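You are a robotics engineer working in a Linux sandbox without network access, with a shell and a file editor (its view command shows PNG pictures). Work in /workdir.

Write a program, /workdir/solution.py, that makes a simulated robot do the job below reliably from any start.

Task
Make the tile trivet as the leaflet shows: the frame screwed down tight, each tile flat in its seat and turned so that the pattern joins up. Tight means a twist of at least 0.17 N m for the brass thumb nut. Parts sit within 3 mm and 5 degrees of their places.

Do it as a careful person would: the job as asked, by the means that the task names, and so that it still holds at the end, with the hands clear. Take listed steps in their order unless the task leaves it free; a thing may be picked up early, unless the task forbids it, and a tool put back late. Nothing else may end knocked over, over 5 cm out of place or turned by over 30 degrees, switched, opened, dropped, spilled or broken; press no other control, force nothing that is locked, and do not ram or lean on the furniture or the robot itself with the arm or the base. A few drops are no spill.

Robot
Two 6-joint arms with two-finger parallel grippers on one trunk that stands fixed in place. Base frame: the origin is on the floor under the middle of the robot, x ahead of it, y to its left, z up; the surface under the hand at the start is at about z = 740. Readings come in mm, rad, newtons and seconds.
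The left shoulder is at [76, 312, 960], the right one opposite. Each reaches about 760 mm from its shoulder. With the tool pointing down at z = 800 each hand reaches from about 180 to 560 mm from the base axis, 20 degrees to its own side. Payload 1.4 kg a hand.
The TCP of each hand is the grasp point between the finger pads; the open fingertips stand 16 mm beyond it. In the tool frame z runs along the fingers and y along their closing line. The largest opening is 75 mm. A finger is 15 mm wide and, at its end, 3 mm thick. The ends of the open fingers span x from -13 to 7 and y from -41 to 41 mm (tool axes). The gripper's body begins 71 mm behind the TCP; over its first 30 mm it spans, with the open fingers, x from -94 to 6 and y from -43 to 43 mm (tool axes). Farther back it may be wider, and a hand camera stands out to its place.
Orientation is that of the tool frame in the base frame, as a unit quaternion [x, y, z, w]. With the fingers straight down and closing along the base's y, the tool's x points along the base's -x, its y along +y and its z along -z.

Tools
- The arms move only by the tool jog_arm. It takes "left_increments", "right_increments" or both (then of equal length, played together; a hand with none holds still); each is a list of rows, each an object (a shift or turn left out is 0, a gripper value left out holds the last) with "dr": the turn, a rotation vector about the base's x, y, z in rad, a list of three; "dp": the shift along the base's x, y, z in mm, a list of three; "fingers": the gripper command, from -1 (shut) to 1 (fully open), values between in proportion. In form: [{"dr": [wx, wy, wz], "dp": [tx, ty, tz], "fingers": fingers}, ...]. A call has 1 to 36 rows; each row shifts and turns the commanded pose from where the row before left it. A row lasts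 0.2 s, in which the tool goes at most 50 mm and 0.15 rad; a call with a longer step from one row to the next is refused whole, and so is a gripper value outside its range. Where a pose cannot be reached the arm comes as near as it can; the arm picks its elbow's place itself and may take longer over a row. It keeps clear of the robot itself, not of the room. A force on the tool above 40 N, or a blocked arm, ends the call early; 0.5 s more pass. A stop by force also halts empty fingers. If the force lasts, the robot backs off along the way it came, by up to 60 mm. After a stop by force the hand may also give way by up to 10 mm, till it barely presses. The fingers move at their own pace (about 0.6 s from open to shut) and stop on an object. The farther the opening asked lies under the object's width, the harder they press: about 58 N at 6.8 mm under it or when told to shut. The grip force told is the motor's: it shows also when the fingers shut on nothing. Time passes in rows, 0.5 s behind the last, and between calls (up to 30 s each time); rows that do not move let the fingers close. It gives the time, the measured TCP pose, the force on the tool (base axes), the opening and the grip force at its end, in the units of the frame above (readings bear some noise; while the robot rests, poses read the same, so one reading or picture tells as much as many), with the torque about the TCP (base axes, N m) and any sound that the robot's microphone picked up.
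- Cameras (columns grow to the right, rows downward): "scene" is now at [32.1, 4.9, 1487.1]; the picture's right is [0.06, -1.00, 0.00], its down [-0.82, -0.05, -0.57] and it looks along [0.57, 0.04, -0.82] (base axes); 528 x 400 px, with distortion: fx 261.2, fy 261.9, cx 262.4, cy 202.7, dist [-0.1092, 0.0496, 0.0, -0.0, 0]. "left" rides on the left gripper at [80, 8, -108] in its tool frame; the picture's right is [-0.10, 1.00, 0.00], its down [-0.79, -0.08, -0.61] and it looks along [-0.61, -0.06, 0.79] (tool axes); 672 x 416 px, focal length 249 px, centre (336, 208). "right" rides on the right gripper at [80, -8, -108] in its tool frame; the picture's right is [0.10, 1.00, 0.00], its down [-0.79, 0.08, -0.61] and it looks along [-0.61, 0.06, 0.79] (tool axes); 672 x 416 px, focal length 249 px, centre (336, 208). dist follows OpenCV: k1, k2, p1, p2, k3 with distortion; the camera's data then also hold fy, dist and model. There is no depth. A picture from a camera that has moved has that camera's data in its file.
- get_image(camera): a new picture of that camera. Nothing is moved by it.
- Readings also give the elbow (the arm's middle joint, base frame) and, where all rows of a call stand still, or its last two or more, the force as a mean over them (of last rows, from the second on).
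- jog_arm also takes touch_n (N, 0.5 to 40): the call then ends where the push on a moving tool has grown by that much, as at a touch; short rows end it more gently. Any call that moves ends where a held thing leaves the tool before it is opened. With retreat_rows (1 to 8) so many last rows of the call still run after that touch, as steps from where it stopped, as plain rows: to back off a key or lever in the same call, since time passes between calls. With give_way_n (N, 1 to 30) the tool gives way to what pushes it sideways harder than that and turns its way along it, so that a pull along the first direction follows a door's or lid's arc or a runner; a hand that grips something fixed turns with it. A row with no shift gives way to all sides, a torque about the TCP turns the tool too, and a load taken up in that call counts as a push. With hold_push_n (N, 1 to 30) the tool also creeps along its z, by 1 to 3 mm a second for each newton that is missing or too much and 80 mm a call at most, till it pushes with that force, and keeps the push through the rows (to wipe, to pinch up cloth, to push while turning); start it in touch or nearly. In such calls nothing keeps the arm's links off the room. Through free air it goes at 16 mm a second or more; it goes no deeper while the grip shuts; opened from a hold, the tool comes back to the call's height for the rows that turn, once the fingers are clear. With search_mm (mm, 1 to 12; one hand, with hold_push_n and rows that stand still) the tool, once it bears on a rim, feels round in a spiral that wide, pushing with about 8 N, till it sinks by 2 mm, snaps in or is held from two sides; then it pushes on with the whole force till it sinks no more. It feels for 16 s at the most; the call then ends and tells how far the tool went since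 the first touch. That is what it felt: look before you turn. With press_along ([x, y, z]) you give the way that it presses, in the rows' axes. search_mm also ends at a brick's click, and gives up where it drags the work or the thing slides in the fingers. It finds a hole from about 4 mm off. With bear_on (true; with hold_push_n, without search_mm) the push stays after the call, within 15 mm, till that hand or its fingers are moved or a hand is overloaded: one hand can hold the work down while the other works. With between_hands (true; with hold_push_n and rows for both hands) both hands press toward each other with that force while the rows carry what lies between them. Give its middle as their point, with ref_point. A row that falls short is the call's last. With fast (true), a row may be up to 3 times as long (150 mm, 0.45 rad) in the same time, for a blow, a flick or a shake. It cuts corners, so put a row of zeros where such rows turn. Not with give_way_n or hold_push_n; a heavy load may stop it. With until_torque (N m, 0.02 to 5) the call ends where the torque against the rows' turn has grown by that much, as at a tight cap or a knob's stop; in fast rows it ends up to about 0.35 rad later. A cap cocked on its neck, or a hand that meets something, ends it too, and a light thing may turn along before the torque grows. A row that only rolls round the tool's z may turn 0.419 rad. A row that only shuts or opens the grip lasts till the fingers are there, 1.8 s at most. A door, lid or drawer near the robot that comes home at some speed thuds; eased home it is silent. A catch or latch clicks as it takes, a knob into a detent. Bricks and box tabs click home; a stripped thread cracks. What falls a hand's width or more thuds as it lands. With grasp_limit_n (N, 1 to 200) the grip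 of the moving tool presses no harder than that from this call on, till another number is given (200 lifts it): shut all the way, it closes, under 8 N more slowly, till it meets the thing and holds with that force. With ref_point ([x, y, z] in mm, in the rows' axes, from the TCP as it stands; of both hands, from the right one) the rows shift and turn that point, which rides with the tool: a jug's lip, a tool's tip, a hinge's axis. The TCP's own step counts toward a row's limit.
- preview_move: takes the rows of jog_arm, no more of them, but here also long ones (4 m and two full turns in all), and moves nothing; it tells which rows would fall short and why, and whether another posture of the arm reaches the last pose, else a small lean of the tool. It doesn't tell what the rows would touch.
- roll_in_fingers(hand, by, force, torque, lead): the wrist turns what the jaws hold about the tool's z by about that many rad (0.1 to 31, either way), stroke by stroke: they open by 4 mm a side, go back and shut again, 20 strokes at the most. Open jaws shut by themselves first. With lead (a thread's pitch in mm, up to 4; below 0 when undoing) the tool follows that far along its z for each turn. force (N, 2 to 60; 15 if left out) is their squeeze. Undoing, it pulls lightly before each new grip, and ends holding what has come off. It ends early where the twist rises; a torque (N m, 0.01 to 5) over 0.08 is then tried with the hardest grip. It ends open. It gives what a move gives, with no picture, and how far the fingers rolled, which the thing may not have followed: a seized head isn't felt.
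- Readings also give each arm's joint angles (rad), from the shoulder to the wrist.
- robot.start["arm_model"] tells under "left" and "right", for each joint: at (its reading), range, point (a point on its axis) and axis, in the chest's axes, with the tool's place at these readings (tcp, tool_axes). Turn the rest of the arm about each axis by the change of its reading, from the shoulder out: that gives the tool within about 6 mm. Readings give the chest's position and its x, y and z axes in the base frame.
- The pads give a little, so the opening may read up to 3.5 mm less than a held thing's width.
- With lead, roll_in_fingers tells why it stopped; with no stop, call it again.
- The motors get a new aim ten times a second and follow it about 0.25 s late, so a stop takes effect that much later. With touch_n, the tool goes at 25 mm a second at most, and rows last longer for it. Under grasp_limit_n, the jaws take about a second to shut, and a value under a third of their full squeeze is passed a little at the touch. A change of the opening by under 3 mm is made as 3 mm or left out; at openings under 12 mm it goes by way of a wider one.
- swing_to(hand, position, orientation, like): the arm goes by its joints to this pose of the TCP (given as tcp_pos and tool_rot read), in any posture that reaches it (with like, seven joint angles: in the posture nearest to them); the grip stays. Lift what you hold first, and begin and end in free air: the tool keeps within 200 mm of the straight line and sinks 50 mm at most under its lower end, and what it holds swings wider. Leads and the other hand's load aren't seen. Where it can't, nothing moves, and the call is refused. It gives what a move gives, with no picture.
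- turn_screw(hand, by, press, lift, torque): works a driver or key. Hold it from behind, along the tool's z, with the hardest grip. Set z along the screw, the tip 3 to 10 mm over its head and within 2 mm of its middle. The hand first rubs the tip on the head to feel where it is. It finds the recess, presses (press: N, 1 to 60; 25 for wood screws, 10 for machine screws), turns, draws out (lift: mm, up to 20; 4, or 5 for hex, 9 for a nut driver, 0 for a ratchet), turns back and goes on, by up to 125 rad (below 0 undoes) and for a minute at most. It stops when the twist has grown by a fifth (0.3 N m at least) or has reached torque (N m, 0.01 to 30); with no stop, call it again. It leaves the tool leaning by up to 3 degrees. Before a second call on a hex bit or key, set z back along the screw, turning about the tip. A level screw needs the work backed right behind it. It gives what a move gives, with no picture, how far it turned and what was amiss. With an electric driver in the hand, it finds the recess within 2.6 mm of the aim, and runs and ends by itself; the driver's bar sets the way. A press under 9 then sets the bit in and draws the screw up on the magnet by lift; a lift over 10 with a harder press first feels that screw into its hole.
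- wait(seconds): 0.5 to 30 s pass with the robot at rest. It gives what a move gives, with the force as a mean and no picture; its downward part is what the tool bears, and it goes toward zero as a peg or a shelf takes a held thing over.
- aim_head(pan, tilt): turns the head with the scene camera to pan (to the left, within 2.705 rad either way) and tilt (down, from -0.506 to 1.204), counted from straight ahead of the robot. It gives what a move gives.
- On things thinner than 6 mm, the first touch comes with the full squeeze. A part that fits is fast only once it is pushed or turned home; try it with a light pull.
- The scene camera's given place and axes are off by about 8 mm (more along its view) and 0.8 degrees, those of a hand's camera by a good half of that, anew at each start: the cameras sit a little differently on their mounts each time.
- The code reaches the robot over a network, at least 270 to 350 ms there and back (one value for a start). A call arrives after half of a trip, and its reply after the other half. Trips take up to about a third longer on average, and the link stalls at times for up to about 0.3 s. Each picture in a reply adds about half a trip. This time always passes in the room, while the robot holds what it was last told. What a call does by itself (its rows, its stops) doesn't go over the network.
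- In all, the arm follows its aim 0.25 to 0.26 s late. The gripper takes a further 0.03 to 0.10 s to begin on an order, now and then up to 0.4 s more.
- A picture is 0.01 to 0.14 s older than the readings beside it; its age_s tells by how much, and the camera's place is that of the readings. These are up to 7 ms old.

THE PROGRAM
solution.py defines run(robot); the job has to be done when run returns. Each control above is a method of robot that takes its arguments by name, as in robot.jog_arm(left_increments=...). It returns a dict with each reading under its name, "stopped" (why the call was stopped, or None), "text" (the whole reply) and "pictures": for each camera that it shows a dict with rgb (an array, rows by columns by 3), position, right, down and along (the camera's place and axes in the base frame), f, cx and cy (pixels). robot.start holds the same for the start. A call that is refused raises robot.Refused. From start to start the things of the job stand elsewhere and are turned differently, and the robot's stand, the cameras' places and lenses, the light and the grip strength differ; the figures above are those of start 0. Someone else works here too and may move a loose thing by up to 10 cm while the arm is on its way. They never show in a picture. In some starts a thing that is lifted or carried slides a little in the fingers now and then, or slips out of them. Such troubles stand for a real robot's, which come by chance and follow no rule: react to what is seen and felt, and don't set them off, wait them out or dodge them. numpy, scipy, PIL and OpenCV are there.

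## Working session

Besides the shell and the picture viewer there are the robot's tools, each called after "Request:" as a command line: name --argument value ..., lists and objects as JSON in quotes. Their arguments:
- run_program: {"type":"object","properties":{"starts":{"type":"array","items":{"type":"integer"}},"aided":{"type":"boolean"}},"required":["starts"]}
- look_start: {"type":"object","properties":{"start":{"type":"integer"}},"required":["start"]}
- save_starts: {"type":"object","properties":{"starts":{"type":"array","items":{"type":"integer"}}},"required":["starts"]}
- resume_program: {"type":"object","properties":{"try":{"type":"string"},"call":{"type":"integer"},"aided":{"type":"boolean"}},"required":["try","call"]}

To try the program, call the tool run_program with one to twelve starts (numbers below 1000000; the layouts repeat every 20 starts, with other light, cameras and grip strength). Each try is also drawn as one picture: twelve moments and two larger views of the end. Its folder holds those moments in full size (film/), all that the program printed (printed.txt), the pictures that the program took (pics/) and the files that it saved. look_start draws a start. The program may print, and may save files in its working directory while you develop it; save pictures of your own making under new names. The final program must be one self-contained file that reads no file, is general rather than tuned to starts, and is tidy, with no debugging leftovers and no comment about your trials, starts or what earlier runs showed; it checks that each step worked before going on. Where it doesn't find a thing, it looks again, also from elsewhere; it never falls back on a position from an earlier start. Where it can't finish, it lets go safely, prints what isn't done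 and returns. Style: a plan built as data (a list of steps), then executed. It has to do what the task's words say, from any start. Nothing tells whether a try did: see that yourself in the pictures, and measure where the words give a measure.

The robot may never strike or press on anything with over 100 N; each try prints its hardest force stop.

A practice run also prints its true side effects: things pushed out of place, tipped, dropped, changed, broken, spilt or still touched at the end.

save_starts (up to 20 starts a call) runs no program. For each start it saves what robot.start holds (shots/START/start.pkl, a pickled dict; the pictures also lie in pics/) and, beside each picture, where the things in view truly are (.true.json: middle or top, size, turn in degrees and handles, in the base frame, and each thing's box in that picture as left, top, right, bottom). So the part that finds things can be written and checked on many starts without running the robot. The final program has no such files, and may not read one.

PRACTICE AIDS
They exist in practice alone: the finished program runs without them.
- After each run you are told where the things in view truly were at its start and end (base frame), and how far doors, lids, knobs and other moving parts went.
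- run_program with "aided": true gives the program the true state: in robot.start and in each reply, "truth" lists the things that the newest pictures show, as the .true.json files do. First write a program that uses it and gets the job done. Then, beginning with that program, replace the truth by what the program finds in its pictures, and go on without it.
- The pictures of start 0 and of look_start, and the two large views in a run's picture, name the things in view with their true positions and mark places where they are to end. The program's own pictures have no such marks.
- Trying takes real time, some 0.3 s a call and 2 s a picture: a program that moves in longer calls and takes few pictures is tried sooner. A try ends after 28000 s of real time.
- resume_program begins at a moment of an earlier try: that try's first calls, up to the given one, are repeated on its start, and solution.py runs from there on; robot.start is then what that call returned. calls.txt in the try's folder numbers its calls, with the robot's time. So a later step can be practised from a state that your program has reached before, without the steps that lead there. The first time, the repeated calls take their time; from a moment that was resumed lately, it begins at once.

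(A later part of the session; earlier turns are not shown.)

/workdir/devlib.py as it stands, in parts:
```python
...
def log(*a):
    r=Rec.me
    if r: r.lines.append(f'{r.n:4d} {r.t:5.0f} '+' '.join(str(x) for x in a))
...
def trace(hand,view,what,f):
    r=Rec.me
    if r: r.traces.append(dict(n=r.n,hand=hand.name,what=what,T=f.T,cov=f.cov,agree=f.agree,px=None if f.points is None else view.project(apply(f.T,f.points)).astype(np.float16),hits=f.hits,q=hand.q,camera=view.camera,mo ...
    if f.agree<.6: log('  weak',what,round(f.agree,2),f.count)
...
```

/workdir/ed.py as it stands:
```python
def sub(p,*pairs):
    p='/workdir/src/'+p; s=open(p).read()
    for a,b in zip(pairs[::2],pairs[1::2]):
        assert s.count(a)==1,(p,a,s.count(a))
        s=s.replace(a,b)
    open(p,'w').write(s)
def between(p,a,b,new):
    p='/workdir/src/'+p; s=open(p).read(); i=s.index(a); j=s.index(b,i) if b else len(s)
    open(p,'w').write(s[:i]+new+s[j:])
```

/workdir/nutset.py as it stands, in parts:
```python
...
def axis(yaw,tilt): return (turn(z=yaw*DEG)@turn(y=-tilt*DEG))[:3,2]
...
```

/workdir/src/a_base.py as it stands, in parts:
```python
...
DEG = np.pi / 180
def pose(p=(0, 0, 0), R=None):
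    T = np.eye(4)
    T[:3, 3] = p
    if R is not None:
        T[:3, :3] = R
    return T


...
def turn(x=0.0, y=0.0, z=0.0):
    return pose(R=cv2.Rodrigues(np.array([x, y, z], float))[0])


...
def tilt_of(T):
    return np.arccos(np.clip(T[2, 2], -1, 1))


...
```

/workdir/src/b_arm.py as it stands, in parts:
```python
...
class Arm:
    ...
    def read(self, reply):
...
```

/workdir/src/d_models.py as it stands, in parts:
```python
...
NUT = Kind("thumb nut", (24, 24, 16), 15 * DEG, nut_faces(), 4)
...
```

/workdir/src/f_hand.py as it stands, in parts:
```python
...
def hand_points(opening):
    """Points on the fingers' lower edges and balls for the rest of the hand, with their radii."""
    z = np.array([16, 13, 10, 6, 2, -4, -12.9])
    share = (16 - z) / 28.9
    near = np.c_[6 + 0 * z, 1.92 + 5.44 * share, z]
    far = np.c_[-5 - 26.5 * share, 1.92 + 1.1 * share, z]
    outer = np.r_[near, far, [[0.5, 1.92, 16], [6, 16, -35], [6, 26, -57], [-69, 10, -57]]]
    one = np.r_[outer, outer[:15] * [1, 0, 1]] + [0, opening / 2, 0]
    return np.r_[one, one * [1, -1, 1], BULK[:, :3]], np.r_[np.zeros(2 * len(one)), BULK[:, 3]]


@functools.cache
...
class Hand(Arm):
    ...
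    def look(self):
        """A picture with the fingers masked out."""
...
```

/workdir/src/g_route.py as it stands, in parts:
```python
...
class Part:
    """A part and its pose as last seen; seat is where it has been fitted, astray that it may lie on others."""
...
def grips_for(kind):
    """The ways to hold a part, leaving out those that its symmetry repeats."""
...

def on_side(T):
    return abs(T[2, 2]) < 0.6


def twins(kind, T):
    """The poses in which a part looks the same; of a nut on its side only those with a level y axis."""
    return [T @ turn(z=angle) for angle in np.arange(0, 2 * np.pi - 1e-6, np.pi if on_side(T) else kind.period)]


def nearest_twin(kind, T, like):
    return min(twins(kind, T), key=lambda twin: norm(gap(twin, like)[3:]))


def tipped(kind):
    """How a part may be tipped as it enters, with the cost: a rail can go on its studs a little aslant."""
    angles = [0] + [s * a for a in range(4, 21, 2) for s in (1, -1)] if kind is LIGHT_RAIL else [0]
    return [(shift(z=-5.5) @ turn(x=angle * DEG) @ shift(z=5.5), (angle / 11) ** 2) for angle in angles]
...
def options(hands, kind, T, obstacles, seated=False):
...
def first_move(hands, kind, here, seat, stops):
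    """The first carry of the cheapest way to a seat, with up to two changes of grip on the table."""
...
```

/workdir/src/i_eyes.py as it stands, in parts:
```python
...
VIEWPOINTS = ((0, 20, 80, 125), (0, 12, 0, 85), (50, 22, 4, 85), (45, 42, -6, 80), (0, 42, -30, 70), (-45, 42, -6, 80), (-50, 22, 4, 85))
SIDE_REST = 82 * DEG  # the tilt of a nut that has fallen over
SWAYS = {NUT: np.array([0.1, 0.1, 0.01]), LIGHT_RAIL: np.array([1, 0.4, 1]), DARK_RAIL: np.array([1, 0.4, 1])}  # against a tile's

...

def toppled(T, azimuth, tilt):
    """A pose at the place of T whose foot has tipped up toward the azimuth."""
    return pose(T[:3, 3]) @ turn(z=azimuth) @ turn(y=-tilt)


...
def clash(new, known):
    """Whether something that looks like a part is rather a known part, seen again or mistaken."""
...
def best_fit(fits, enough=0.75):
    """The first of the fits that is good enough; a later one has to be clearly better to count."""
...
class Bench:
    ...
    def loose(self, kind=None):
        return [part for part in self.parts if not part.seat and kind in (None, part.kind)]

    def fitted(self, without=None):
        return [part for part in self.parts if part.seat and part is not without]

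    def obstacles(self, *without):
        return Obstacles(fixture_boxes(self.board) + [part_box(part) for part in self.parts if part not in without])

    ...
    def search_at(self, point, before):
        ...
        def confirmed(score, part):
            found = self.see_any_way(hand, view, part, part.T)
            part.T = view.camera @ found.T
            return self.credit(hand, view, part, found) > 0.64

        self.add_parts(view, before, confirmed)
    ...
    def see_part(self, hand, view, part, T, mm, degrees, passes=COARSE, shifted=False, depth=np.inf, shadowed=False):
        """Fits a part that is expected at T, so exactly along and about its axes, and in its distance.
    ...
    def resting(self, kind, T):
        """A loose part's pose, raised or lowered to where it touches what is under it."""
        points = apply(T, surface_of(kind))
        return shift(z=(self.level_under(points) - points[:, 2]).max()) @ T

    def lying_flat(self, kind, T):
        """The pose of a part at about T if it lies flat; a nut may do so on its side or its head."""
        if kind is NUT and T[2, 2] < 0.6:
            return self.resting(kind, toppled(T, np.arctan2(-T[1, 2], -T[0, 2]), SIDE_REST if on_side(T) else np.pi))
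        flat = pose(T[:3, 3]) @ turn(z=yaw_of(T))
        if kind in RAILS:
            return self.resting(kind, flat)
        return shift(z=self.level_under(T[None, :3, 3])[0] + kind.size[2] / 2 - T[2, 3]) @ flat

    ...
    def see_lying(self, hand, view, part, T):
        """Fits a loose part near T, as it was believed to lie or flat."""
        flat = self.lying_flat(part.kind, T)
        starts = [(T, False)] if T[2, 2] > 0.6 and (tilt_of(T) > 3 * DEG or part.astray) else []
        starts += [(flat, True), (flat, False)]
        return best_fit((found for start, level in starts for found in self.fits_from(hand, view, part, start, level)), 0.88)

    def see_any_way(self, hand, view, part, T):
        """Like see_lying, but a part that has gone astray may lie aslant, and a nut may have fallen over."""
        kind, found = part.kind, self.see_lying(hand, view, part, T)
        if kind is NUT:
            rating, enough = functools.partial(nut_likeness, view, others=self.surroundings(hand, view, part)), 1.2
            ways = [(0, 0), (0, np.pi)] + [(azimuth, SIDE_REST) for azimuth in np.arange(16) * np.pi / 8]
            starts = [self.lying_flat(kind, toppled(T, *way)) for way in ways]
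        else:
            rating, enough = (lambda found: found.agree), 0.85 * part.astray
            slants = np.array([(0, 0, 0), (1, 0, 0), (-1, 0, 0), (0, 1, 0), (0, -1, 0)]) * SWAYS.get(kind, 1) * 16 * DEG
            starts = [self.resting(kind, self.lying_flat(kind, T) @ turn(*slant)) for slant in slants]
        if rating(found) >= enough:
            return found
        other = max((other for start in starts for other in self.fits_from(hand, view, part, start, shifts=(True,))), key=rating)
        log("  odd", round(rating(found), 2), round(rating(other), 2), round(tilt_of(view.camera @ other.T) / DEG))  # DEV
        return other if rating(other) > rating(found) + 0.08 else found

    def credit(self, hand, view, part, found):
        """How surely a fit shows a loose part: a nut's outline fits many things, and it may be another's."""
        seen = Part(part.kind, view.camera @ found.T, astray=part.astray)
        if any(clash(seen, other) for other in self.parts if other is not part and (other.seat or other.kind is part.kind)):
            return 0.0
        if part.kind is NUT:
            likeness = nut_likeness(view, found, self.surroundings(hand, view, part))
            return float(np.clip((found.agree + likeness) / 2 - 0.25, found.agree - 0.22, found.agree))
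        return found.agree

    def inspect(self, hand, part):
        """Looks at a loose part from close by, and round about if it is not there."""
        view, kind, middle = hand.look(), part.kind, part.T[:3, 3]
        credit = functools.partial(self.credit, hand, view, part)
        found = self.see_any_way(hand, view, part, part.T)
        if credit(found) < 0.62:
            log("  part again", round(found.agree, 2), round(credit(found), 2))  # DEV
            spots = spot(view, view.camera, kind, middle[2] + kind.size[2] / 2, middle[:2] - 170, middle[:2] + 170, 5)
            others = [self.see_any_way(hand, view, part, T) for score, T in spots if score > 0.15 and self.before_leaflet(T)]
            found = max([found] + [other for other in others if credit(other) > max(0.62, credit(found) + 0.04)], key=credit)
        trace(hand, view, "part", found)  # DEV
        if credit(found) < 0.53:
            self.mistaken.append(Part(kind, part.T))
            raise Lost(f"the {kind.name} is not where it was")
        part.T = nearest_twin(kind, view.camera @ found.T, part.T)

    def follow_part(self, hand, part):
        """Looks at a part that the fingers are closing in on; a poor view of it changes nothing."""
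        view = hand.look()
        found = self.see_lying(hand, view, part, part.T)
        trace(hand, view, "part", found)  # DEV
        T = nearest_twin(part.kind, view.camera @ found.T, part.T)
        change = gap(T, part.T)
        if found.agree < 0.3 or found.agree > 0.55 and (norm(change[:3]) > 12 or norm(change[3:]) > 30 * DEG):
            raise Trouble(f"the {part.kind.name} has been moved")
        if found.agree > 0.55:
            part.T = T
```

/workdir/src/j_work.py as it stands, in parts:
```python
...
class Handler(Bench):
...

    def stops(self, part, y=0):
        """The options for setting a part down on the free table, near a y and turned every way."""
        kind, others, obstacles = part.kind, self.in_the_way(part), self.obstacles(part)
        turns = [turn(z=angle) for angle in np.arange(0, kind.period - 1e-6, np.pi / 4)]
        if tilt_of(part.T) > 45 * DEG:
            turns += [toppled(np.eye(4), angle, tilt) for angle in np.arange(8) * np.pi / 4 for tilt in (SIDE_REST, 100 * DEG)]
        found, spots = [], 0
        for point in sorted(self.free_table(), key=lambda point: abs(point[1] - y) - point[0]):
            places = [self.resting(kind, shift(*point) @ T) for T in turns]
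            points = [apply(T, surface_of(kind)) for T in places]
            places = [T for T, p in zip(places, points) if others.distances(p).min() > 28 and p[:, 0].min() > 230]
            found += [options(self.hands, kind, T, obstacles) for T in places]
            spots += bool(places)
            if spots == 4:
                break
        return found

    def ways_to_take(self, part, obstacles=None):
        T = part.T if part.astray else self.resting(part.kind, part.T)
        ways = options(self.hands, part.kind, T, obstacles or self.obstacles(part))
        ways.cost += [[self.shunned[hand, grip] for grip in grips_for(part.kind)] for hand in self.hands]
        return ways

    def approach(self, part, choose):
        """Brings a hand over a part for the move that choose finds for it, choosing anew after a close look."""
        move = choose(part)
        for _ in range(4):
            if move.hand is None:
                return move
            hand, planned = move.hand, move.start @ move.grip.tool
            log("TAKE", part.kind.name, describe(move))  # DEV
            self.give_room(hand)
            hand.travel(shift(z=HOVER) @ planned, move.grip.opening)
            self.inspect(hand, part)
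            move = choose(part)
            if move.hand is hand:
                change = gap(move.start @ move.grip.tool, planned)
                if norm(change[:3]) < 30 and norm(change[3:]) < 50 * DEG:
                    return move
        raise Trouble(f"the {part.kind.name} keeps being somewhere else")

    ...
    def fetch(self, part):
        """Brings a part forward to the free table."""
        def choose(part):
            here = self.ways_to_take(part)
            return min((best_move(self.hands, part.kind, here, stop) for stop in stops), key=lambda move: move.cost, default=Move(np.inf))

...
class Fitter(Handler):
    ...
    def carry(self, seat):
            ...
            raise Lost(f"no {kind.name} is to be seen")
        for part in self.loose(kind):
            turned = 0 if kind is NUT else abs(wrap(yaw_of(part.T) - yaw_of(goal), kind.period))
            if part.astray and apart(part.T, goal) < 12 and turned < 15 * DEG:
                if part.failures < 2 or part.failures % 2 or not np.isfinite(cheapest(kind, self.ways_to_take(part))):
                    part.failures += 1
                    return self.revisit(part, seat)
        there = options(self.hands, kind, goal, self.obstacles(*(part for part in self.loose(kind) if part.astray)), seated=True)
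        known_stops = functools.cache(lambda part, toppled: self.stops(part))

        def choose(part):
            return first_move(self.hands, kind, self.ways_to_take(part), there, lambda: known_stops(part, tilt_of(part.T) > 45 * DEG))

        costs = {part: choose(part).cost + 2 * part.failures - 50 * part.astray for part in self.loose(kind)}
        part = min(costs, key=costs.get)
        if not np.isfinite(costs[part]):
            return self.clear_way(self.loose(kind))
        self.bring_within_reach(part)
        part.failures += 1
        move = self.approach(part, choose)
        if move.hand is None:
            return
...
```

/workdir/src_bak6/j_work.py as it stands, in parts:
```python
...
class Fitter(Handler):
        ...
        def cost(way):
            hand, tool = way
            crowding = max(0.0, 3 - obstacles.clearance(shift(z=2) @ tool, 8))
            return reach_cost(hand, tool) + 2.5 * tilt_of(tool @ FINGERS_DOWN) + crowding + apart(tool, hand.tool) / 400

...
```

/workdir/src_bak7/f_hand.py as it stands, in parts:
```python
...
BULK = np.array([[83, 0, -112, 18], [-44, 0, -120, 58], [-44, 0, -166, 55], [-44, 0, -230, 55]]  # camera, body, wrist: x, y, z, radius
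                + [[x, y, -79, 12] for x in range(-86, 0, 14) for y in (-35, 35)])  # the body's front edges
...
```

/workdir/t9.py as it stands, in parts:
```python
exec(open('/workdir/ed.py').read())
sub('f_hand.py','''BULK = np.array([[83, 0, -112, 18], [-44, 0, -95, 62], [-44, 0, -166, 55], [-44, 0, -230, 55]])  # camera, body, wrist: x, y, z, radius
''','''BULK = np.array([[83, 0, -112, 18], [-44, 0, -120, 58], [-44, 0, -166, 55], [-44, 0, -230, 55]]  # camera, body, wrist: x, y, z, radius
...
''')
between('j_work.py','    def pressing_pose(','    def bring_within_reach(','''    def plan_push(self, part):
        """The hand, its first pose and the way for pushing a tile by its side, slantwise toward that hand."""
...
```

```bash
cd /workdir && python3 - <<'EOF'
exec(open('/workdir/ed.py').read())
sub('g_route.py','''def on_side(T):
    return abs(T[2, 2]) < 0.6


def twins(kind, T):
    """The poses in which a part looks the same; of a nut on its side only those with a level y axis."""
    return [T @ turn(z=angle) for angle in np.arange(0, 2 * np.pi - 1e-6, np.pi if on_side(T) else kind.period)]
''','''def on_side(T):
    return abs(T[2, 2]) < 0.8


def toppled(T, tilt, azimuth=None):
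    """A pose at the place of T whose foot has tipped up toward the azimuth, or the same way as that of T."""
    azimuth = np.arctan2(-T[1, 2], -T[0, 2]) if azimuth is None else azimuth
    return pose(T[:3, 3]) @ turn(z=azimuth) @ turn(y=-tilt)


def twins(kind, T):
    """The poses in which a part looks the same; of a nut on its side only those with a level y axis."""
    if kind is NUT and on_side(T):
        return [toppled(T, tilt_of(T)) @ turn(z=angle) for angle in (0, np.pi)]
    return [T @ turn(z=angle) for angle in np.arange(0, 2 * np.pi - 1e-6, kind.period)]
''')
sub('i_eyes.py','''SIDE_REST = 82 * DEG  # the tilt of a nut that has fallen over
''','''SIDE_RESTS = (58 * DEG, 82 * DEG)  # a nut that has fallen over lies on both its rims, or on its head's side
''','''def toppled(T, azimuth, tilt):
    """A pose at the place of T whose foot has tipped up toward the azimuth."""
    return pose(T[:3, 3]) @ turn(z=azimuth) @ turn(y=-tilt)
''','''def fallen(T):
    return T[2, 2] < 0.8
''','''        if kind is NUT and T[2, 2] < 0.6:
            return self.resting(kind, toppled(T, np.arctan2(-T[1, 2], -T[0, 2]), SIDE_REST if on_side(T) else np.pi))
''','''        if kind is NUT and fallen(T):
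            return self.resting(kind, toppled(T, min(*SIDE_RESTS, np.pi, key=lambda rest: abs(rest - tilt_of(T)))))
''','''if T[2, 2] > 0.6 and (tilt_of''','''if not fallen(T) and (tilt_of''',
'''[(0, 0), (0, np.pi)] + [(azimuth, SIDE_REST) for azimuth in np.arange(16) * np.pi / 8]''','''[(0, 0), (np.pi, 0), *itertools.product(SIDE_RESTS, np.arange(16) * np.pi / 8)]''',
'''            return self.credit(hand, view, part, found) > 0.64
''','''            return self.credit(hand, view, part, found) > 0.64 and not self.namesakes_at(part)
''',
'''        """How surely a fit shows a loose part: a nut's outline fits many things, and it may be another's."""
        seen = Part(part.kind, view.camera @ found.T, astray=part.astray)
        if any(clash(seen, other) for other in self.parts if other is not part and (other.seat or other.kind is part.kind)):
''','''        """How surely a fit shows a loose part: it may be a fitted one, and a nut's outline fits many things."""
        seen = Part(part.kind, view.camera @ found.T, astray=part.astray)
        if any(clash(seen, other) for other in self.fitted(part)):
''','''    def inspect(self, hand, part):
        """Looks at a loose part from close by, and round about if it is not there."""
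        view, kind, middle = hand.look(), part.kind, part.T[:3, 3]
''','''    def namesakes_at(self, part):
        return [other for other in self.loose(part.kind) if other is not part and clash(part, other)]

    def inspect(self, hand, part):
        """Looks at a loose part from close by, and round about if it is not there; another of its kind does as well."""
        view, kind, believed, middle = hand.look(), part.kind, part.T, part.T[:3, 3]
''','''        part.T = nearest_twin(kind, view.camera @ found.T, part.T)

''','''        part.T = nearest_twin(kind, view.camera @ found.T, believed)
        for other in self.namesakes_at(part):
            log("  namesake", other.T[:3, 3], believed[:3, 3], part.T[:3, 3])  # DEV
            other.T, self.surveyed = believed, False
            if clash(part, other):
                self.parts.remove(other)

''','''        view = hand.look()
        found = self.see_lying(hand, view, part, part.T)
        trace(hand, view, "part", found)  # DEV
''','''        view = hand.look()
        degrees = (3, 0.5, 0.1) if on_side(part.T) else SWAYS.get(part.kind, np.ones(3)) * (0.7, 0.7, 3)
        found = self.see_part(hand, view, part, part.T, (4, 4, 4), degrees, depth=2.5)
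        if found.agree < 0.6:
            found = best_fit([found, self.see_lying(hand, view, part, part.T)])
        trace(hand, view, "part", found)  # DEV
''')
sub('j_work.py','''        if tilt_of(part.T) > 45 * DEG:
            turns += [toppled(np.eye(4), angle, tilt) for angle in np.arange(8) * np.pi / 4 for tilt in (SIDE_REST, 100 * DEG)]
''','''        if fallen(part.T):
            turns += [toppled(np.eye(4), *way) for way in itertools.product((*SIDE_RESTS, 100 * DEG), np.arange(8) * np.pi / 4)]
''','''            found += [options(self.hands, kind, T, obstacles) for T in places]
''','''            found += [self.ways_to_hold(kind, T, obstacles) for T in places]
''','''    def stops(self, part, y=0):''','''    def ways_to_hold(self, kind, T, obstacles):
        ways = options(self.hands, kind, T, obstacles)
        ways.cost += [[self.shunned[hand, grip] for grip in grips_for(kind)] for hand in self.hands]
        return ways

    def stops(self, part, y=0):''','''        T = part.T if part.astray else self.resting(part.kind, part.T)
        ways = options(self.hands, part.kind, T, obstacles or self.obstacles(part))
        ways.cost += [[self.shunned[hand, grip] for grip in grips_for(part.kind)] for hand in self.hands]
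        return ways
''','''        T = part.T if part.astray else self.resting(part.kind, part.T)
        return self.ways_to_hold(part.kind, T, obstacles or self.obstacles(part))
''','''known_stops(part, tilt_of(part.T) > 45 * DEG)''','''known_stops(part, fallen(part.T))''','''lambda part, toppled: self.stops(part)''','''lambda part, has_fallen: self.stops(part)''')
sub('f_hand.py','''    outer = np.r_[near, far, [[0.5, 1.92, 16], [6, 16, -35], [6, 26, -57], [-69, 10, -57]]]
    one = np.r_[outer, outer[:15] * [1, 0, 1]] + [0, opening / 2, 0]
    return np.r_[one, one * [1, -1, 1], BULK[:, :3]], np.r_[np.zeros(2 * len(one)), BULK[:, 3]]
''','''    outer = np.r_[near, far, [[0.5, 1.92, 16], [6, 16, -35], [6, 26, -57], [-69, 10, -57]]]
    one = np.r_[outer, outer[:15] * [1, 0, 1]] + [0, opening / 2, 0]
    points = np.r_[one, one * [1, -1, 1], BULK[:, :3]]
    return points, np.r_[np.zeros(2 * len(one)), BULK[:, 3]] + 9 * (points[:, 0] < -60)  # the far side's height is less sure
''')
EOF
grep -n "SIDE_REST\b\|toppled(" src/*.py mock.py devlib.py; sed -n 288,362p src/j_work.py
```

```text
src/g_route.py:128:def toppled(T, tilt, azimuth=None):
src/g_route.py:137:        return [toppled(T, tilt_of(T)) @ turn(z=angle) for angle in (0, np.pi)]
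src/i_eyes.py:308:            return self.resting(kind, toppled(T, min(*SIDE_RESTS, np.pi, key=lambda rest: abs(rest - tilt_of(T)))))
src/i_eyes.py:335:            starts = [self.lying_flat(kind, toppled(T, *way)) for way in ways]
src/j_work.py:40:            turns += [toppled(np.eye(4), *way) for way in itertools.product((*SIDE_RESTS, 100 * DEG), np.arange(8) * np.pi / 4)]
mock.py:46:        if p.kind is NUT and tilt_of(T)>35*DEG: T=pose(T[:3,3])@turn(z=np.arctan2(-T[1,2],-T[0,2]))@turn(y=-(SIDE_REST if tilt_of(T)<140*DEG else np.pi))

class Fitter(Handler):
    """Brings parts into their seats, watching part and base in the same picture."""

    def sight(self, hand, place):
        """Where the place (in the base's frame) is now, and the held part's pose in the place's frame."""
        view = hand.look()
        self.see_held(hand, view)
        T = self.see_board(hand, view, [(inv(hand.mount) @ hand.hold, hand.held.kind.faces)]) @ place
        log("  at", show(gap(inv(T) @ hand.tool @ hand.hold, np.eye(4))), "hold", show(gap(hand.hold, np.eye(4))[:3]), hand.q[2].round(2))  # DEV
        return T, inv(T) @ hand.tool @ hand.hold

    def line_up(self, hand, place, aim, mm, done=lambda at: False, tries=14):
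        """Nudges the held part onto the arc along which the shoulder alone lowers it to the aim."""
        for count in range(tries + 1):
            T, at = self.sight(hand, place)
            fall = hand.fall(hand.hold)
            shear = np.eye(6) - np.outer(fall - np.eye(6)[2], np.eye(6)[2])
            goal = moved(T @ inv(place) @ aim, fall * 2.7) @ inv(hand.hold)
            weight = seat_tolerance(hand.held.kind, T, mm, 1.8) @ shear
            log("     miss", (weight @ gap(goal @ hand.hold, hand.tool @ hand.hold)).round(1))  # DEV
            if done(at) or hand.miss(goal, hand.hold, weight) < 1 + 0.06 * count or count == tries:
                return at
            room = self.obstacles(hand.held).clearance(self.board @ inv(hand.board) @ goal, hand.opening)
            if hand.margin(goal) < -0.03 or room < -3:
                raise Trouble(f"the {hand.held.kind.name} has turned in the fingers")
            if np.abs(hand.joints_for(goal) - hand.q).max() > 0.07:
                hand.reach(goal, step=6)
            else:
                hand.nudge(hand.best_step(goal, hand.hold, weight))

    def pass_gate(self, hand, place, gate, tip):
        """Lowers the held part through a narrow place, shoving and swaying it where it bears on the rim; tells whether it is through."""
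        kind, aim = hand.held.kind, gate.over(place) @ tip
        level = height_over(kind, inv(place) @ aim)

        def ray_to(at):
            return at[:3, 3] - apply(inv(self.board_for(hand) @ place), (hand.tool @ hand.mount)[:3, 3])

        def through(at):
            ray = ray_to(at)
            too_far = (kind is NUT) * (at[:2, 3] @ ray[:2]) / (ray[:2] @ ray[:2])
            return height_over(kind, at) - too_far * ray[2] / 2 < level - gate.depth and apart(place @ at, goal) < 5

        for count, farther in enumerate(gate.tries):
            if count:
                hand.sink(-7)
            away = place[:2, :2] @ ray_to(inv(place) @ aim)[:2]
            goal = shift(*(farther * away / norm(away))) @ aim
            at = self.line_up(hand, place, goal, gate.room, through)
            if through(at):
                return True
            hand.sink(height_over(kind, at) - level + (6 if kind is NUT else 4.5))
            for shove, sway in (4, 0), (0, 2), (6, 0), (0, 4), (0, 0):
                _, at = self.sight(hand, place)
                if through(at):
                    return True
                way = (goal - place @ at)[:2, 3]
                if norm(way) > 3.5:
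                    break
                if sway:
                    log("  wiggle")  # DEV
                    hand.wiggle(1.5, sway)
                elif shove and norm(way) > 0.3:
                    log("  shove", way)  # DEV
                    hand.reach(hand.board @ shift(*(shove * way / norm(way)), -5) @ goal @ inv(hand.hold), step=2)
            log("  not in")  # DEV
        return False

    def bottom_out(self, hand, place, height):
        """Brings a part that is guided already down to a height over its seat, as far as it will go."""
        for sway in (0, 0, 2, 3):
            T, at = self.sight(hand, place)
            left = height_over(hand.held.kind, at) - height
            if left < 1.3:
```

```bash
cd /workdir && python3 - <<'EOF'
exec(open('/workdir/ed.py').read())
sub('j_work.py','''        move = choose(part)
        for _ in range(4):''','''        move = choose(part, self.ways_to_take(part))
        for _ in range(4):''','''            self.inspect(hand, part)
            move = choose(part)
''','''            self.inspect(hand, part)
            here = self.ways_to_take(part)
            here.cost[self.hands.index(hand)] -= 1  # this hand is there already
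            move = choose(part, here)
''','''        def choose(part):
            here = self.ways_to_take(part)
            return min(''','''        def choose(part, here):
            return min(''','''        def choose(part):
            return first_move(self.hands, kind, self.ways_to_take(part), there,''','''        def choose(part, here):
            return first_move(self.hands, kind, here, there,''','''choose(part).cost + 2''','''choose(part, self.ways_to_take(part)).cost + 2''')
s=open('mock.py').read()
s=s.replace("turn(y=-(SIDE_REST if tilt_of(T)<140*DEG else np.pi))","turn(y=-(SIDE_RESTS[int(tilt_of(T)>70*DEG and np.random.rand()<.7)] if tilt_of(T)<140*DEG else np.pi))")
open('mock.py','w').write(s)
EOF
cat mock.py | cut -c1-220
```

```text
"""kinematic mock of the robot for logic tests:  python3 mock.py START [drop_probability]"""
exec(open('hdr.py').read())
import os
Arm.lead=lambda self,q,d: 0*d
STIFFNESS[:]=1e9; RUNNING_FRICTION[:]=0; PULSE_GAIN[:]=0.85
NAMES={'light frame rail':LIGHT_RAIL,'dark frame rail':DARK_RAIL,'middle tile':MIDDLE_TILE,'edge tile':EDGE_TILE,'corner tile':CORNER_TILE,'brass thumb nut':NUT}
NUT_LOOK=[Face(f.points,f.normal,f.colour*(1+.3*abs(f.normal[2]))) for f in NUT.faces]
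class Mock:
    class Refused(Exception): pass
    def __init__(s,n,drop=0):
        s.rng=np.random.default_rng(n); s.drop=drop
        st=pickle.load(open(f'shots/{n}/start.pkl','rb')); s.start=st; s.t=0
        tr=json.load(open(f'shots/{n}/pics/000_scene.true.json')); tr=tr['things'] if isinstance(tr,dict) else tr
        s.board=shift(533,[t for t in tr if t['name'].startswith('light')][0]['centre'][1]+168,757)
        s.B=Bench.__new__(Bench); s.B.board=s.board; s.B.parts=[]
        for t in tr:
            if t['name'] not in NAMES: continue
            k=NAMES[t['name']]; T=pose(t['centre'])@turn(z=t['yaw']*DEG)
            if t['tilt']>45: T=T@turn(y=-t['tilt']*DEG)
            s.B.parts.append(Part(k,s.B.resting(k,T)))
        while sum(p.kind is NUT for p in s.B.parts)<4:
            p=Part(NUT,s.B.resting(NUT,shift(s.rng.uniform(350,600),s.rng.uniform(-560,-470))))
            if all(apart(p.T,o.T)>60 for o in s.B.parts): s.B.parts.append(p)
        class R: start=st
        s.q={h:Arm(R,h).q for h in SIDE}; s.cmd={h:forward(h,s.q[h]) for h in SIDE}
        s.mount={h:inv(s.cmd[h])@make_view(st['pictures'][h]).camera for h in SIDE}
        s.open={h:75. for h in SIDE}; s.held={h:None for h in SIDE}; s.torque={h:0 for h in SIDE}; s.turned={}
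        s.scene=make_view(st['pictures']['scene'])
    def reply(s,stopped=None):
        r=dict(stopped=stopped,time_s=s.t,text='')
        for h,sg in SIDE.items():
            q=s.q[h]; T=forward(h,q)
            r.update({h+'_joint angles':[-sg*q[0],q[1],0,q[2],q[3],sg*q[4]+np.pi/2,-sg*q[5]],h+'_tcp_pos':T[:3,3],h+'_tool_rot':Rotation.from_matrix(T[:3,:3]).as_quat(),
              h+'_opening':s.open[h],h+'_wrist_torque':[0,0,s.torque[h]],h+'_contact_force':[0,0,0],h+'_finger_force':0})
        return r
    def release(s,h):
        p,_=s.held[h]; s.held[h]=None
        if p.seat: return
        for seat in SEATS:
            G=s.board@seat.T
            if seat.kind is p.kind and apart(G,p.T)<(7.5 if p.kind is CORNER_TILE else 4) and p.T[2,3]<G[2,3]+22:
                p.T=shift(z=seat.stop)@min(twins(p.kind,G),key=lambda T:norm(gap(T,p.T)[3:])); p.seat=seat; s.turned[p]=0
                if p.kind is not NUT and s.rng.random()<s.drop*3: p.T=p.T@shift(z=1.6)@turn(y=(3.2 if p.kind in TILES else 1.2)*DEG); log('MOCK hang')
                return
        T=p.T
        if p.kind is NUT and tilt_of(T)>35*DEG: T=pose(T[:3,3])@turn(z=np.arctan2(-T[1,2],-T[0,2]))@turn(y=-(SIDE_RESTS[int(tilt_of(T)>70*DEG and np.random.rand()<.7)] if tilt_of(T)<140*DEG else np.pi))
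        else: T=pose(T[:3,3])@turn(z=yaw_of(T))
        p.T=s.B.resting(p.kind,T)
    def move(s,h):
        old=forward(h,s.q[h]); s.q[h]=np.clip(inverse(h,s.cmd[h]),JOINT_LOW,JOINT_HIGH); T=forward(h,s.q[h])
        if room_from_stand(h,s.q[h])<-6: log('MOCK stand',round(room_from_stand(h,s.q[h])))
        if s.held[h]:
            p,hold=s.held[h]
            if p.seat:
                d=-yaw_of(T@inv(old)); s.turned[p]=min(s.turned[p]+d,5.5*2*np.pi+0.6); s.torque[h]=0.07+0.63*max(0,s.turned[p]-5.5*2*np.pi)
                p.T=shift(z=max(0,5.5-s.turned[p]/2/np.pi))@s.board@p.seat.T
            else:
                p.T=T@hold
                if p.T[2,3]>805 and s.rng.random()<s.drop/12:
                    log('MOCK drop',p.kind.name,p.T[:3,3]); 
                    if p.kind is NUT:
                        p.T=p.T@turn(z=s.rng.uniform(0,6))@turn(y=s.rng.choice([0,1.5,3.1]))
                        while True:
                            c=shift(*s.rng.normal(0,50,2))@p.T; low=shift(z=775-c[2,3])@c
                            if Obstacles([part_box(o) for o in s.B.parts if o is not p]).distances(apply(shift(z=-15)@low,[[0,0,0]]))[0]>14 and c[0,3]>260: p.T=c; break
                    s.release(h); s.open[h]=0
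        if not s.held[h]:
            pts,rad=hand_points(s.open[h]); 
            c=Obstacles(fixture_boxes(s.board)+[(p.T,np.array(p.kind.size)/2) for p in s.B.parts if p.kind is not NUT]).clearance(T,s.open[h])
            if s.open[h]<1:
                a,b=apply(old,[0,0,16]),apply(T,[0,0,16])
                for p in s.B.loose():
                    la,lb=apply(inv(p.T),a),apply(inv(p.T),b)
                    if max(la[2],lb[2])<p.kind.size[2]/2+5 and (abs(la[:2])<np.array(p.kind.size[:2])/2).all(): p.T=shift(*(b-a)[:2])@p.T
            if s.open[h]<1 and c<0:
                for p in s.B.fitted():
                    if p.kind is not NUT: p.T=min(twins(p.kind,s.board@p.seat.T),key=lambda X:norm(gap(X,p.T)[3:]))
            elif c<-2.5: log('MOCK collision',round(c,1))
    def jog_arm(s,left_increments=None,right_increments=None,until_torque=None):
        h='left' if left_increments else 'right'; t0=s.torque[h]; s.t+=.9
        for row in left_increments or right_increments:
            assert norm(row['dp'])<=50 and norm(row['dr'])<=.15
            s.t+=.2; s.cmd[h]=moved(s.cmd[h],np.r_[row['dp'],row['dr']]); s.move(h)
            if 'fingers' in row:
                want=(row['fingers']+1)*37.5; T=forward(h,s.q[h])
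                if s.held[h] and want>s.open[h]: s.release(h); s.torque[h]=0
                if not s.held[h] and want<s.open[h]:
                    for p in s.B.parts:
                        L=inv(T)@p.T; local=apply(inv(p.T)@T,[0,0,13])
                        if want<1 and s.open[h]>20 and (np.abs(local)<np.array(p.kind.size)/2+[1,1,4]).all() and not(p.seat and p.kind is not NUT):
                            L[1,3]=0; s.held[h]=(p,L); want=np.ptp(apply(L,surface_of(p.kind))[:,1])-.4; break
                if not(s.held[h] and want<s.open[h] and want<1): s.open[h]=want
            if until_torque and s.torque[h]-t0>until_torque: return s.reply('stopped at torque')
        return s.reply()
    def swing_to(s,hand,position,orientation):
        s.cmd[hand]=pose(position,Rotation.from_quat(orientation).as_matrix()); s.move(hand); s.t+=2; return s.reply()
    def aim_head(s,**k): return s.reply()
    def get_image(s,camera):
        s.t+=.7
        if camera=='scene': C=s.scene.camera; K=s.scene.K; shape=(400,528); extra=[]
        else: T=forward(camera,s.q[camera]); C=T@s.mount[camera]; K=np.array([[249,0,336],[0,249,208],[0,0,1.]]); shape=(416,672); extra=[(inv(C)@T,finger_faces(s.open[camera]))]
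        v=View(None,K,C,np.ones(shape,bool))
        img=render(v,[(inv(C)@s.board,BOARD.faces+MAT_FACES)]+[(inv(C)@p.T,NUT_LOOK if p.kind is NUT else p.kind.faces) for p in s.B.parts]+extra,2,WOOD)[0]
        img=(cv2.GaussianBlur(img,(0,0),.6)+s.rng.normal(0,2,img.shape)).clip(0,255).astype(np.uint8)
        s.last=img
        return dict(s.reply(),pictures={camera:dict(rgb=img,f=K[0,0],fy=K[1,1],cx=K[0,2],cy=K[1,2],position=C[:3,3],right=C[:3,0],down=C[:3,1],along=C[:3,2])})
if __name__=='__main__':
    n=int(sys.argv[1]); m=Mock(n,float(sys.argv[2]) if len(sys.argv)>2 else 0); os.makedirs(f'mock/{n}',exist_ok=True); os.chdir(f'mock/{n}')
    checkpoint=lambda job,tag='': (log('CHECKPOINT',tag,round(time.process_time())),open('log.txt','w').write('\n'.join(Rec.me.lines)))
    run(m); print(n,'seated',len(m.B.fitted()),'tight',sum(t>5.5*2*np.pi+.27 for t in m.turned.values()))
```

```bash
cd /workdir && ls && wc -l src/*.py && cat build.py && diff -r src src_bak8 | head -400
```

```text
build.py
bun.pkl
bun.py
bun2.py
bun3.py
bunlib.py
cal1.pkl
calF.pkl
calib.py
cand.py
cmp.py
devlib.py
e1.py
e2.py
e3.py
e4.py
e5.py
e6.py
e7.py
ed.py
ex1.py
ex2.py
ex3.py
ex4.py
ex5.py
exlib.py
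hdr.py
id.py
ins.py
kfit.py
kin.py
kin0.py
lag.py
mm.py
mock
mock.py
mock1.out
mock11.out
mock12.out
mock16.out
mock2.out
mock6.out
models0.py
mont.py
mv.py
n1.py
n10.py
n10_0.pkl
n10_1.pkl
n11.py
n12.py
n13.py
n14.py
n2.py
n3.py
n4.py
n5.py
n5_0.pkl
n5_1.pkl
n6.py
n7.pkl
n7.py
n8.py
n9.py
nutcal.py
nutd.pkl
nuts2.pkl
nutset.pkl
nutset.py
o1.txt
o2.txt
off.py
ov.py
pics
runs
shots
solution.py
src
src_bak5
src_bak6
src_bak7
src_bak8
start0
t.py
t10.py
t11.py
t2.py
t3.py
t4.py
t5.py
t6.py
t7.py
t8.py
t9.py
tb.py
tr.py
v
walls.py
zoom.py
zz.py
    88 src/a_base.py
   310 src/b_arm.py
   375 src/c_render.py
   120 src/d_models.py
    89 src/e_spot.py
   125 src/f_hand.py
   245 src/g_route.py
    35 src/h_plan.py
   393 src/i_eyes.py
   608 src/j_work.py
    50 src/k_run.py
  2438 total
import sys,glob
# build.py final | dev [experiment.py]
src=''.join(('\n' if i else '')+open(f).read() for i,f in enumerate(sorted(glob.glob('src/*.py'))))
if sys.argv[1]=='final': src=''.join(l for l in src.splitlines(True) if not l.rstrip().endswith('# DEV'))
else: src+=''.join(open(f).read() for f in sys.argv[2:])+open('devlib.py').read()
import os
if os.environ.get('RESUME'):
    import base64,pickle
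    d,n=os.environ['RESUME'].split(':'); d=glob.glob('runs/'+d)[0]
    first=pickle.load(open(d+'/rec.pkl','rb'))['start']
    src+='import base64\nSTATE=%r\nFIRST=pickle.loads(base64.b64decode(%r))\n'%(base64.b64encode(open(f'{d}/state{n}.pkl','rb').read()),base64.b64encode(pickle.dumps(first)))
compile(src,'solution.py','exec'); open('solution.py','w').write(src); print(len(src.splitlines()),'lines')
diff -r src/f_hand.py src_bak8/f_hand.py
19,20c19
<     points = np.r_[one, one * [1, -1, 1], BULK[:, :3]]
<     return points, np.r_[np.zeros(2 * len(one)), BULK[:, 3]] + 9 * (points[:, 0] < -60)  # the far side's height is less sure
---
>     return np.r_[one, one * [1, -1, 1], BULK[:, :3]], np.r_[np.zeros(2 * len(one)), BULK[:, 3]]
diff -r src/g_route.py src_bak8/g_route.py
125,131c125
<     return abs(T[2, 2]) < 0.8
< 
< 
< def toppled(T, tilt, azimuth=None):
<     """A pose at the place of T whose foot has tipped up toward the azimuth, or the same way as that of T."""
<     azimuth = np.arctan2(-T[1, 2], -T[0, 2]) if azimuth is None else azimuth
<     return pose(T[:3, 3]) @ turn(z=azimuth) @ turn(y=-tilt)
---
>     return abs(T[2, 2]) < 0.6
136,138c130
<     if kind is NUT and on_side(T):
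<         return [toppled(T, tilt_of(T)) @ turn(z=angle) for angle in (0, np.pi)]
<     return [T @ turn(z=angle) for angle in np.arange(0, 2 * np.pi - 1e-6, kind.period)]
---
>     return [T @ turn(z=angle) for angle in np.arange(0, 2 * np.pi - 1e-6, np.pi if on_side(T) else kind.period)]
diff -r src/i_eyes.py src_bak8/i_eyes.py
10c10
< SIDE_RESTS = (58 * DEG, 82 * DEG)  # a nut that has fallen over lies on both its rims, or on its head's side
---
> SIDE_REST = 82 * DEG  # the tilt of a nut that has fallen over
18,19c18,20
< def fallen(T):
<     return T[2, 2] < 0.8
---
> def toppled(T, azimuth, tilt):
>     """A pose at the place of T whose foot has tipped up toward the azimuth."""
>     return pose(T[:3, 3]) @ turn(z=azimuth) @ turn(y=-tilt)
156c157
<             return self.credit(hand, view, part, found) > 0.64 and not self.namesakes_at(part)
---
>             return self.credit(hand, view, part, found) > 0.64
307,308c308,309
<         if kind is NUT and fallen(T):
<             return self.resting(kind, toppled(T, min(*SIDE_RESTS, np.pi, key=lambda rest: abs(rest - tilt_of(T)))))
---
>         if kind is NUT and T[2, 2] < 0.6:
>             return self.resting(kind, toppled(T, np.arctan2(-T[1, 2], -T[0, 2]), SIDE_REST if on_side(T) else np.pi))
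325c326
<         starts = [(T, False)] if not fallen(T) and (tilt_of(T) > 3 * DEG or part.astray) else []
---
>         starts = [(T, False)] if T[2, 2] > 0.6 and (tilt_of(T) > 3 * DEG or part.astray) else []
334c335
<             ways = [(0, 0), (np.pi, 0), *itertools.product(SIDE_RESTS, np.arange(16) * np.pi / 8)]
---
>             ways = [(0, 0), (0, np.pi)] + [(azimuth, SIDE_REST) for azimuth in np.arange(16) * np.pi / 8]
347c348
<         """How surely a fit shows a loose part: it may be a fitted one, and a nut's outline fits many things."""
---
>         """How surely a fit shows a loose part: a nut's outline fits many things, and it may be another's."""
349c350
<         if any(clash(seen, other) for other in self.fitted(part)):
---
>         if any(clash(seen, other) for other in self.parts if other is not part and (other.seat or other.kind is part.kind)):
356,358d356
<     def namesakes_at(self, part):
<         return [other for other in self.loose(part.kind) if other is not part and clash(part, other)]
< 
360,361c358,359
<         """Looks at a loose part from close by, and round about if it is not there; another of its kind does as well."""
<         view, kind, believed, middle = hand.look(), part.kind, part.T, part.T[:3, 3]
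---
>         """Looks at a loose part from close by, and round about if it is not there."""
>         view, kind, middle = hand.look(), part.kind, part.T[:3, 3]
373,378c371
<         part.T = nearest_twin(kind, view.camera @ found.T, believed)
<         for other in self.namesakes_at(part):
<             log("  namesake", other.T[:3, 3], believed[:3, 3], part.T[:3, 3])  # DEV
<             other.T, self.surveyed = believed, False
<             if clash(part, other):
<                 self.parts.remove(other)
---
>         part.T = nearest_twin(kind, view.camera @ found.T, part.T)
383,386c376
<         degrees = (3, 0.5, 0.1) if on_side(part.T) else SWAYS.get(part.kind, np.ones(3)) * (0.7, 0.7, 3)
<         found = self.see_part(hand, view, part, part.T, (4, 4, 4), degrees, depth=2.5)
<         if found.agree < 0.6:
<             found = best_fit([found, self.see_lying(hand, view, part, part.T)])
---
>         found = self.see_lying(hand, view, part, part.T)
diff -r src/j_work.py src_bak8/j_work.py
30,34d29
<     def ways_to_hold(self, kind, T, obstacles):
<         ways = options(self.hands, kind, T, obstacles)
<         ways.cost += [[self.shunned[hand, grip] for grip in grips_for(kind)] for hand in self.hands]
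<         return ways
< 
39,40c34,35
<         if fallen(part.T):
<             turns += [toppled(np.eye(4), *way) for way in itertools.product((*SIDE_RESTS, 100 * DEG), np.arange(8) * np.pi / 4)]
---
>         if tilt_of(part.T) > 45 * DEG:
>             turns += [toppled(np.eye(4), angle, tilt) for angle in np.arange(8) * np.pi / 4 for tilt in (SIDE_REST, 100 * DEG)]
46c41
<             found += [self.ways_to_hold(kind, T, obstacles) for T in places]
---
>             found += [options(self.hands, kind, T, obstacles) for T in places]
54c49,51
<         return self.ways_to_hold(part.kind, T, obstacles or self.obstacles(part))
---
>         ways = options(self.hands, part.kind, T, obstacles or self.obstacles(part))
>         ways.cost += [[self.shunned[hand, grip] for grip in grips_for(part.kind)] for hand in self.hands]
>         return ways
58c55
<         move = choose(part, self.ways_to_take(part))
---
>         move = choose(part)
67,69c64
<             here = self.ways_to_take(part)
<             here.cost[self.hands.index(hand)] -= 1  # this hand is there already
<             move = choose(part, here)
---
>             move = choose(part)
212c207,208
<         def choose(part, here):
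---
>         def choose(part):
>             here = self.ways_to_take(part)
471c467
<         known_stops = functools.cache(lambda part, has_fallen: self.stops(part))
---
>         known_stops = functools.cache(lambda part, toppled: self.stops(part))
473,474c469,470
<         def choose(part, here):
<             return first_move(self.hands, kind, here, there, lambda: known_stops(part, fallen(part.T)))
---
>         def choose(part):
>             return first_move(self.hands, kind, self.ways_to_take(part), there, lambda: known_stops(part, tilt_of(part.T) > 45 * DEG))
476c472
<         costs = {part: choose(part, self.ways_to_take(part)).cost + 2 * part.failures - 50 * part.astray for part in self.loose(kind)}
---
>         costs = {part: choose(part).cost + 2 * part.failures - 50 * part.astray for part in self.loose(kind)}
```

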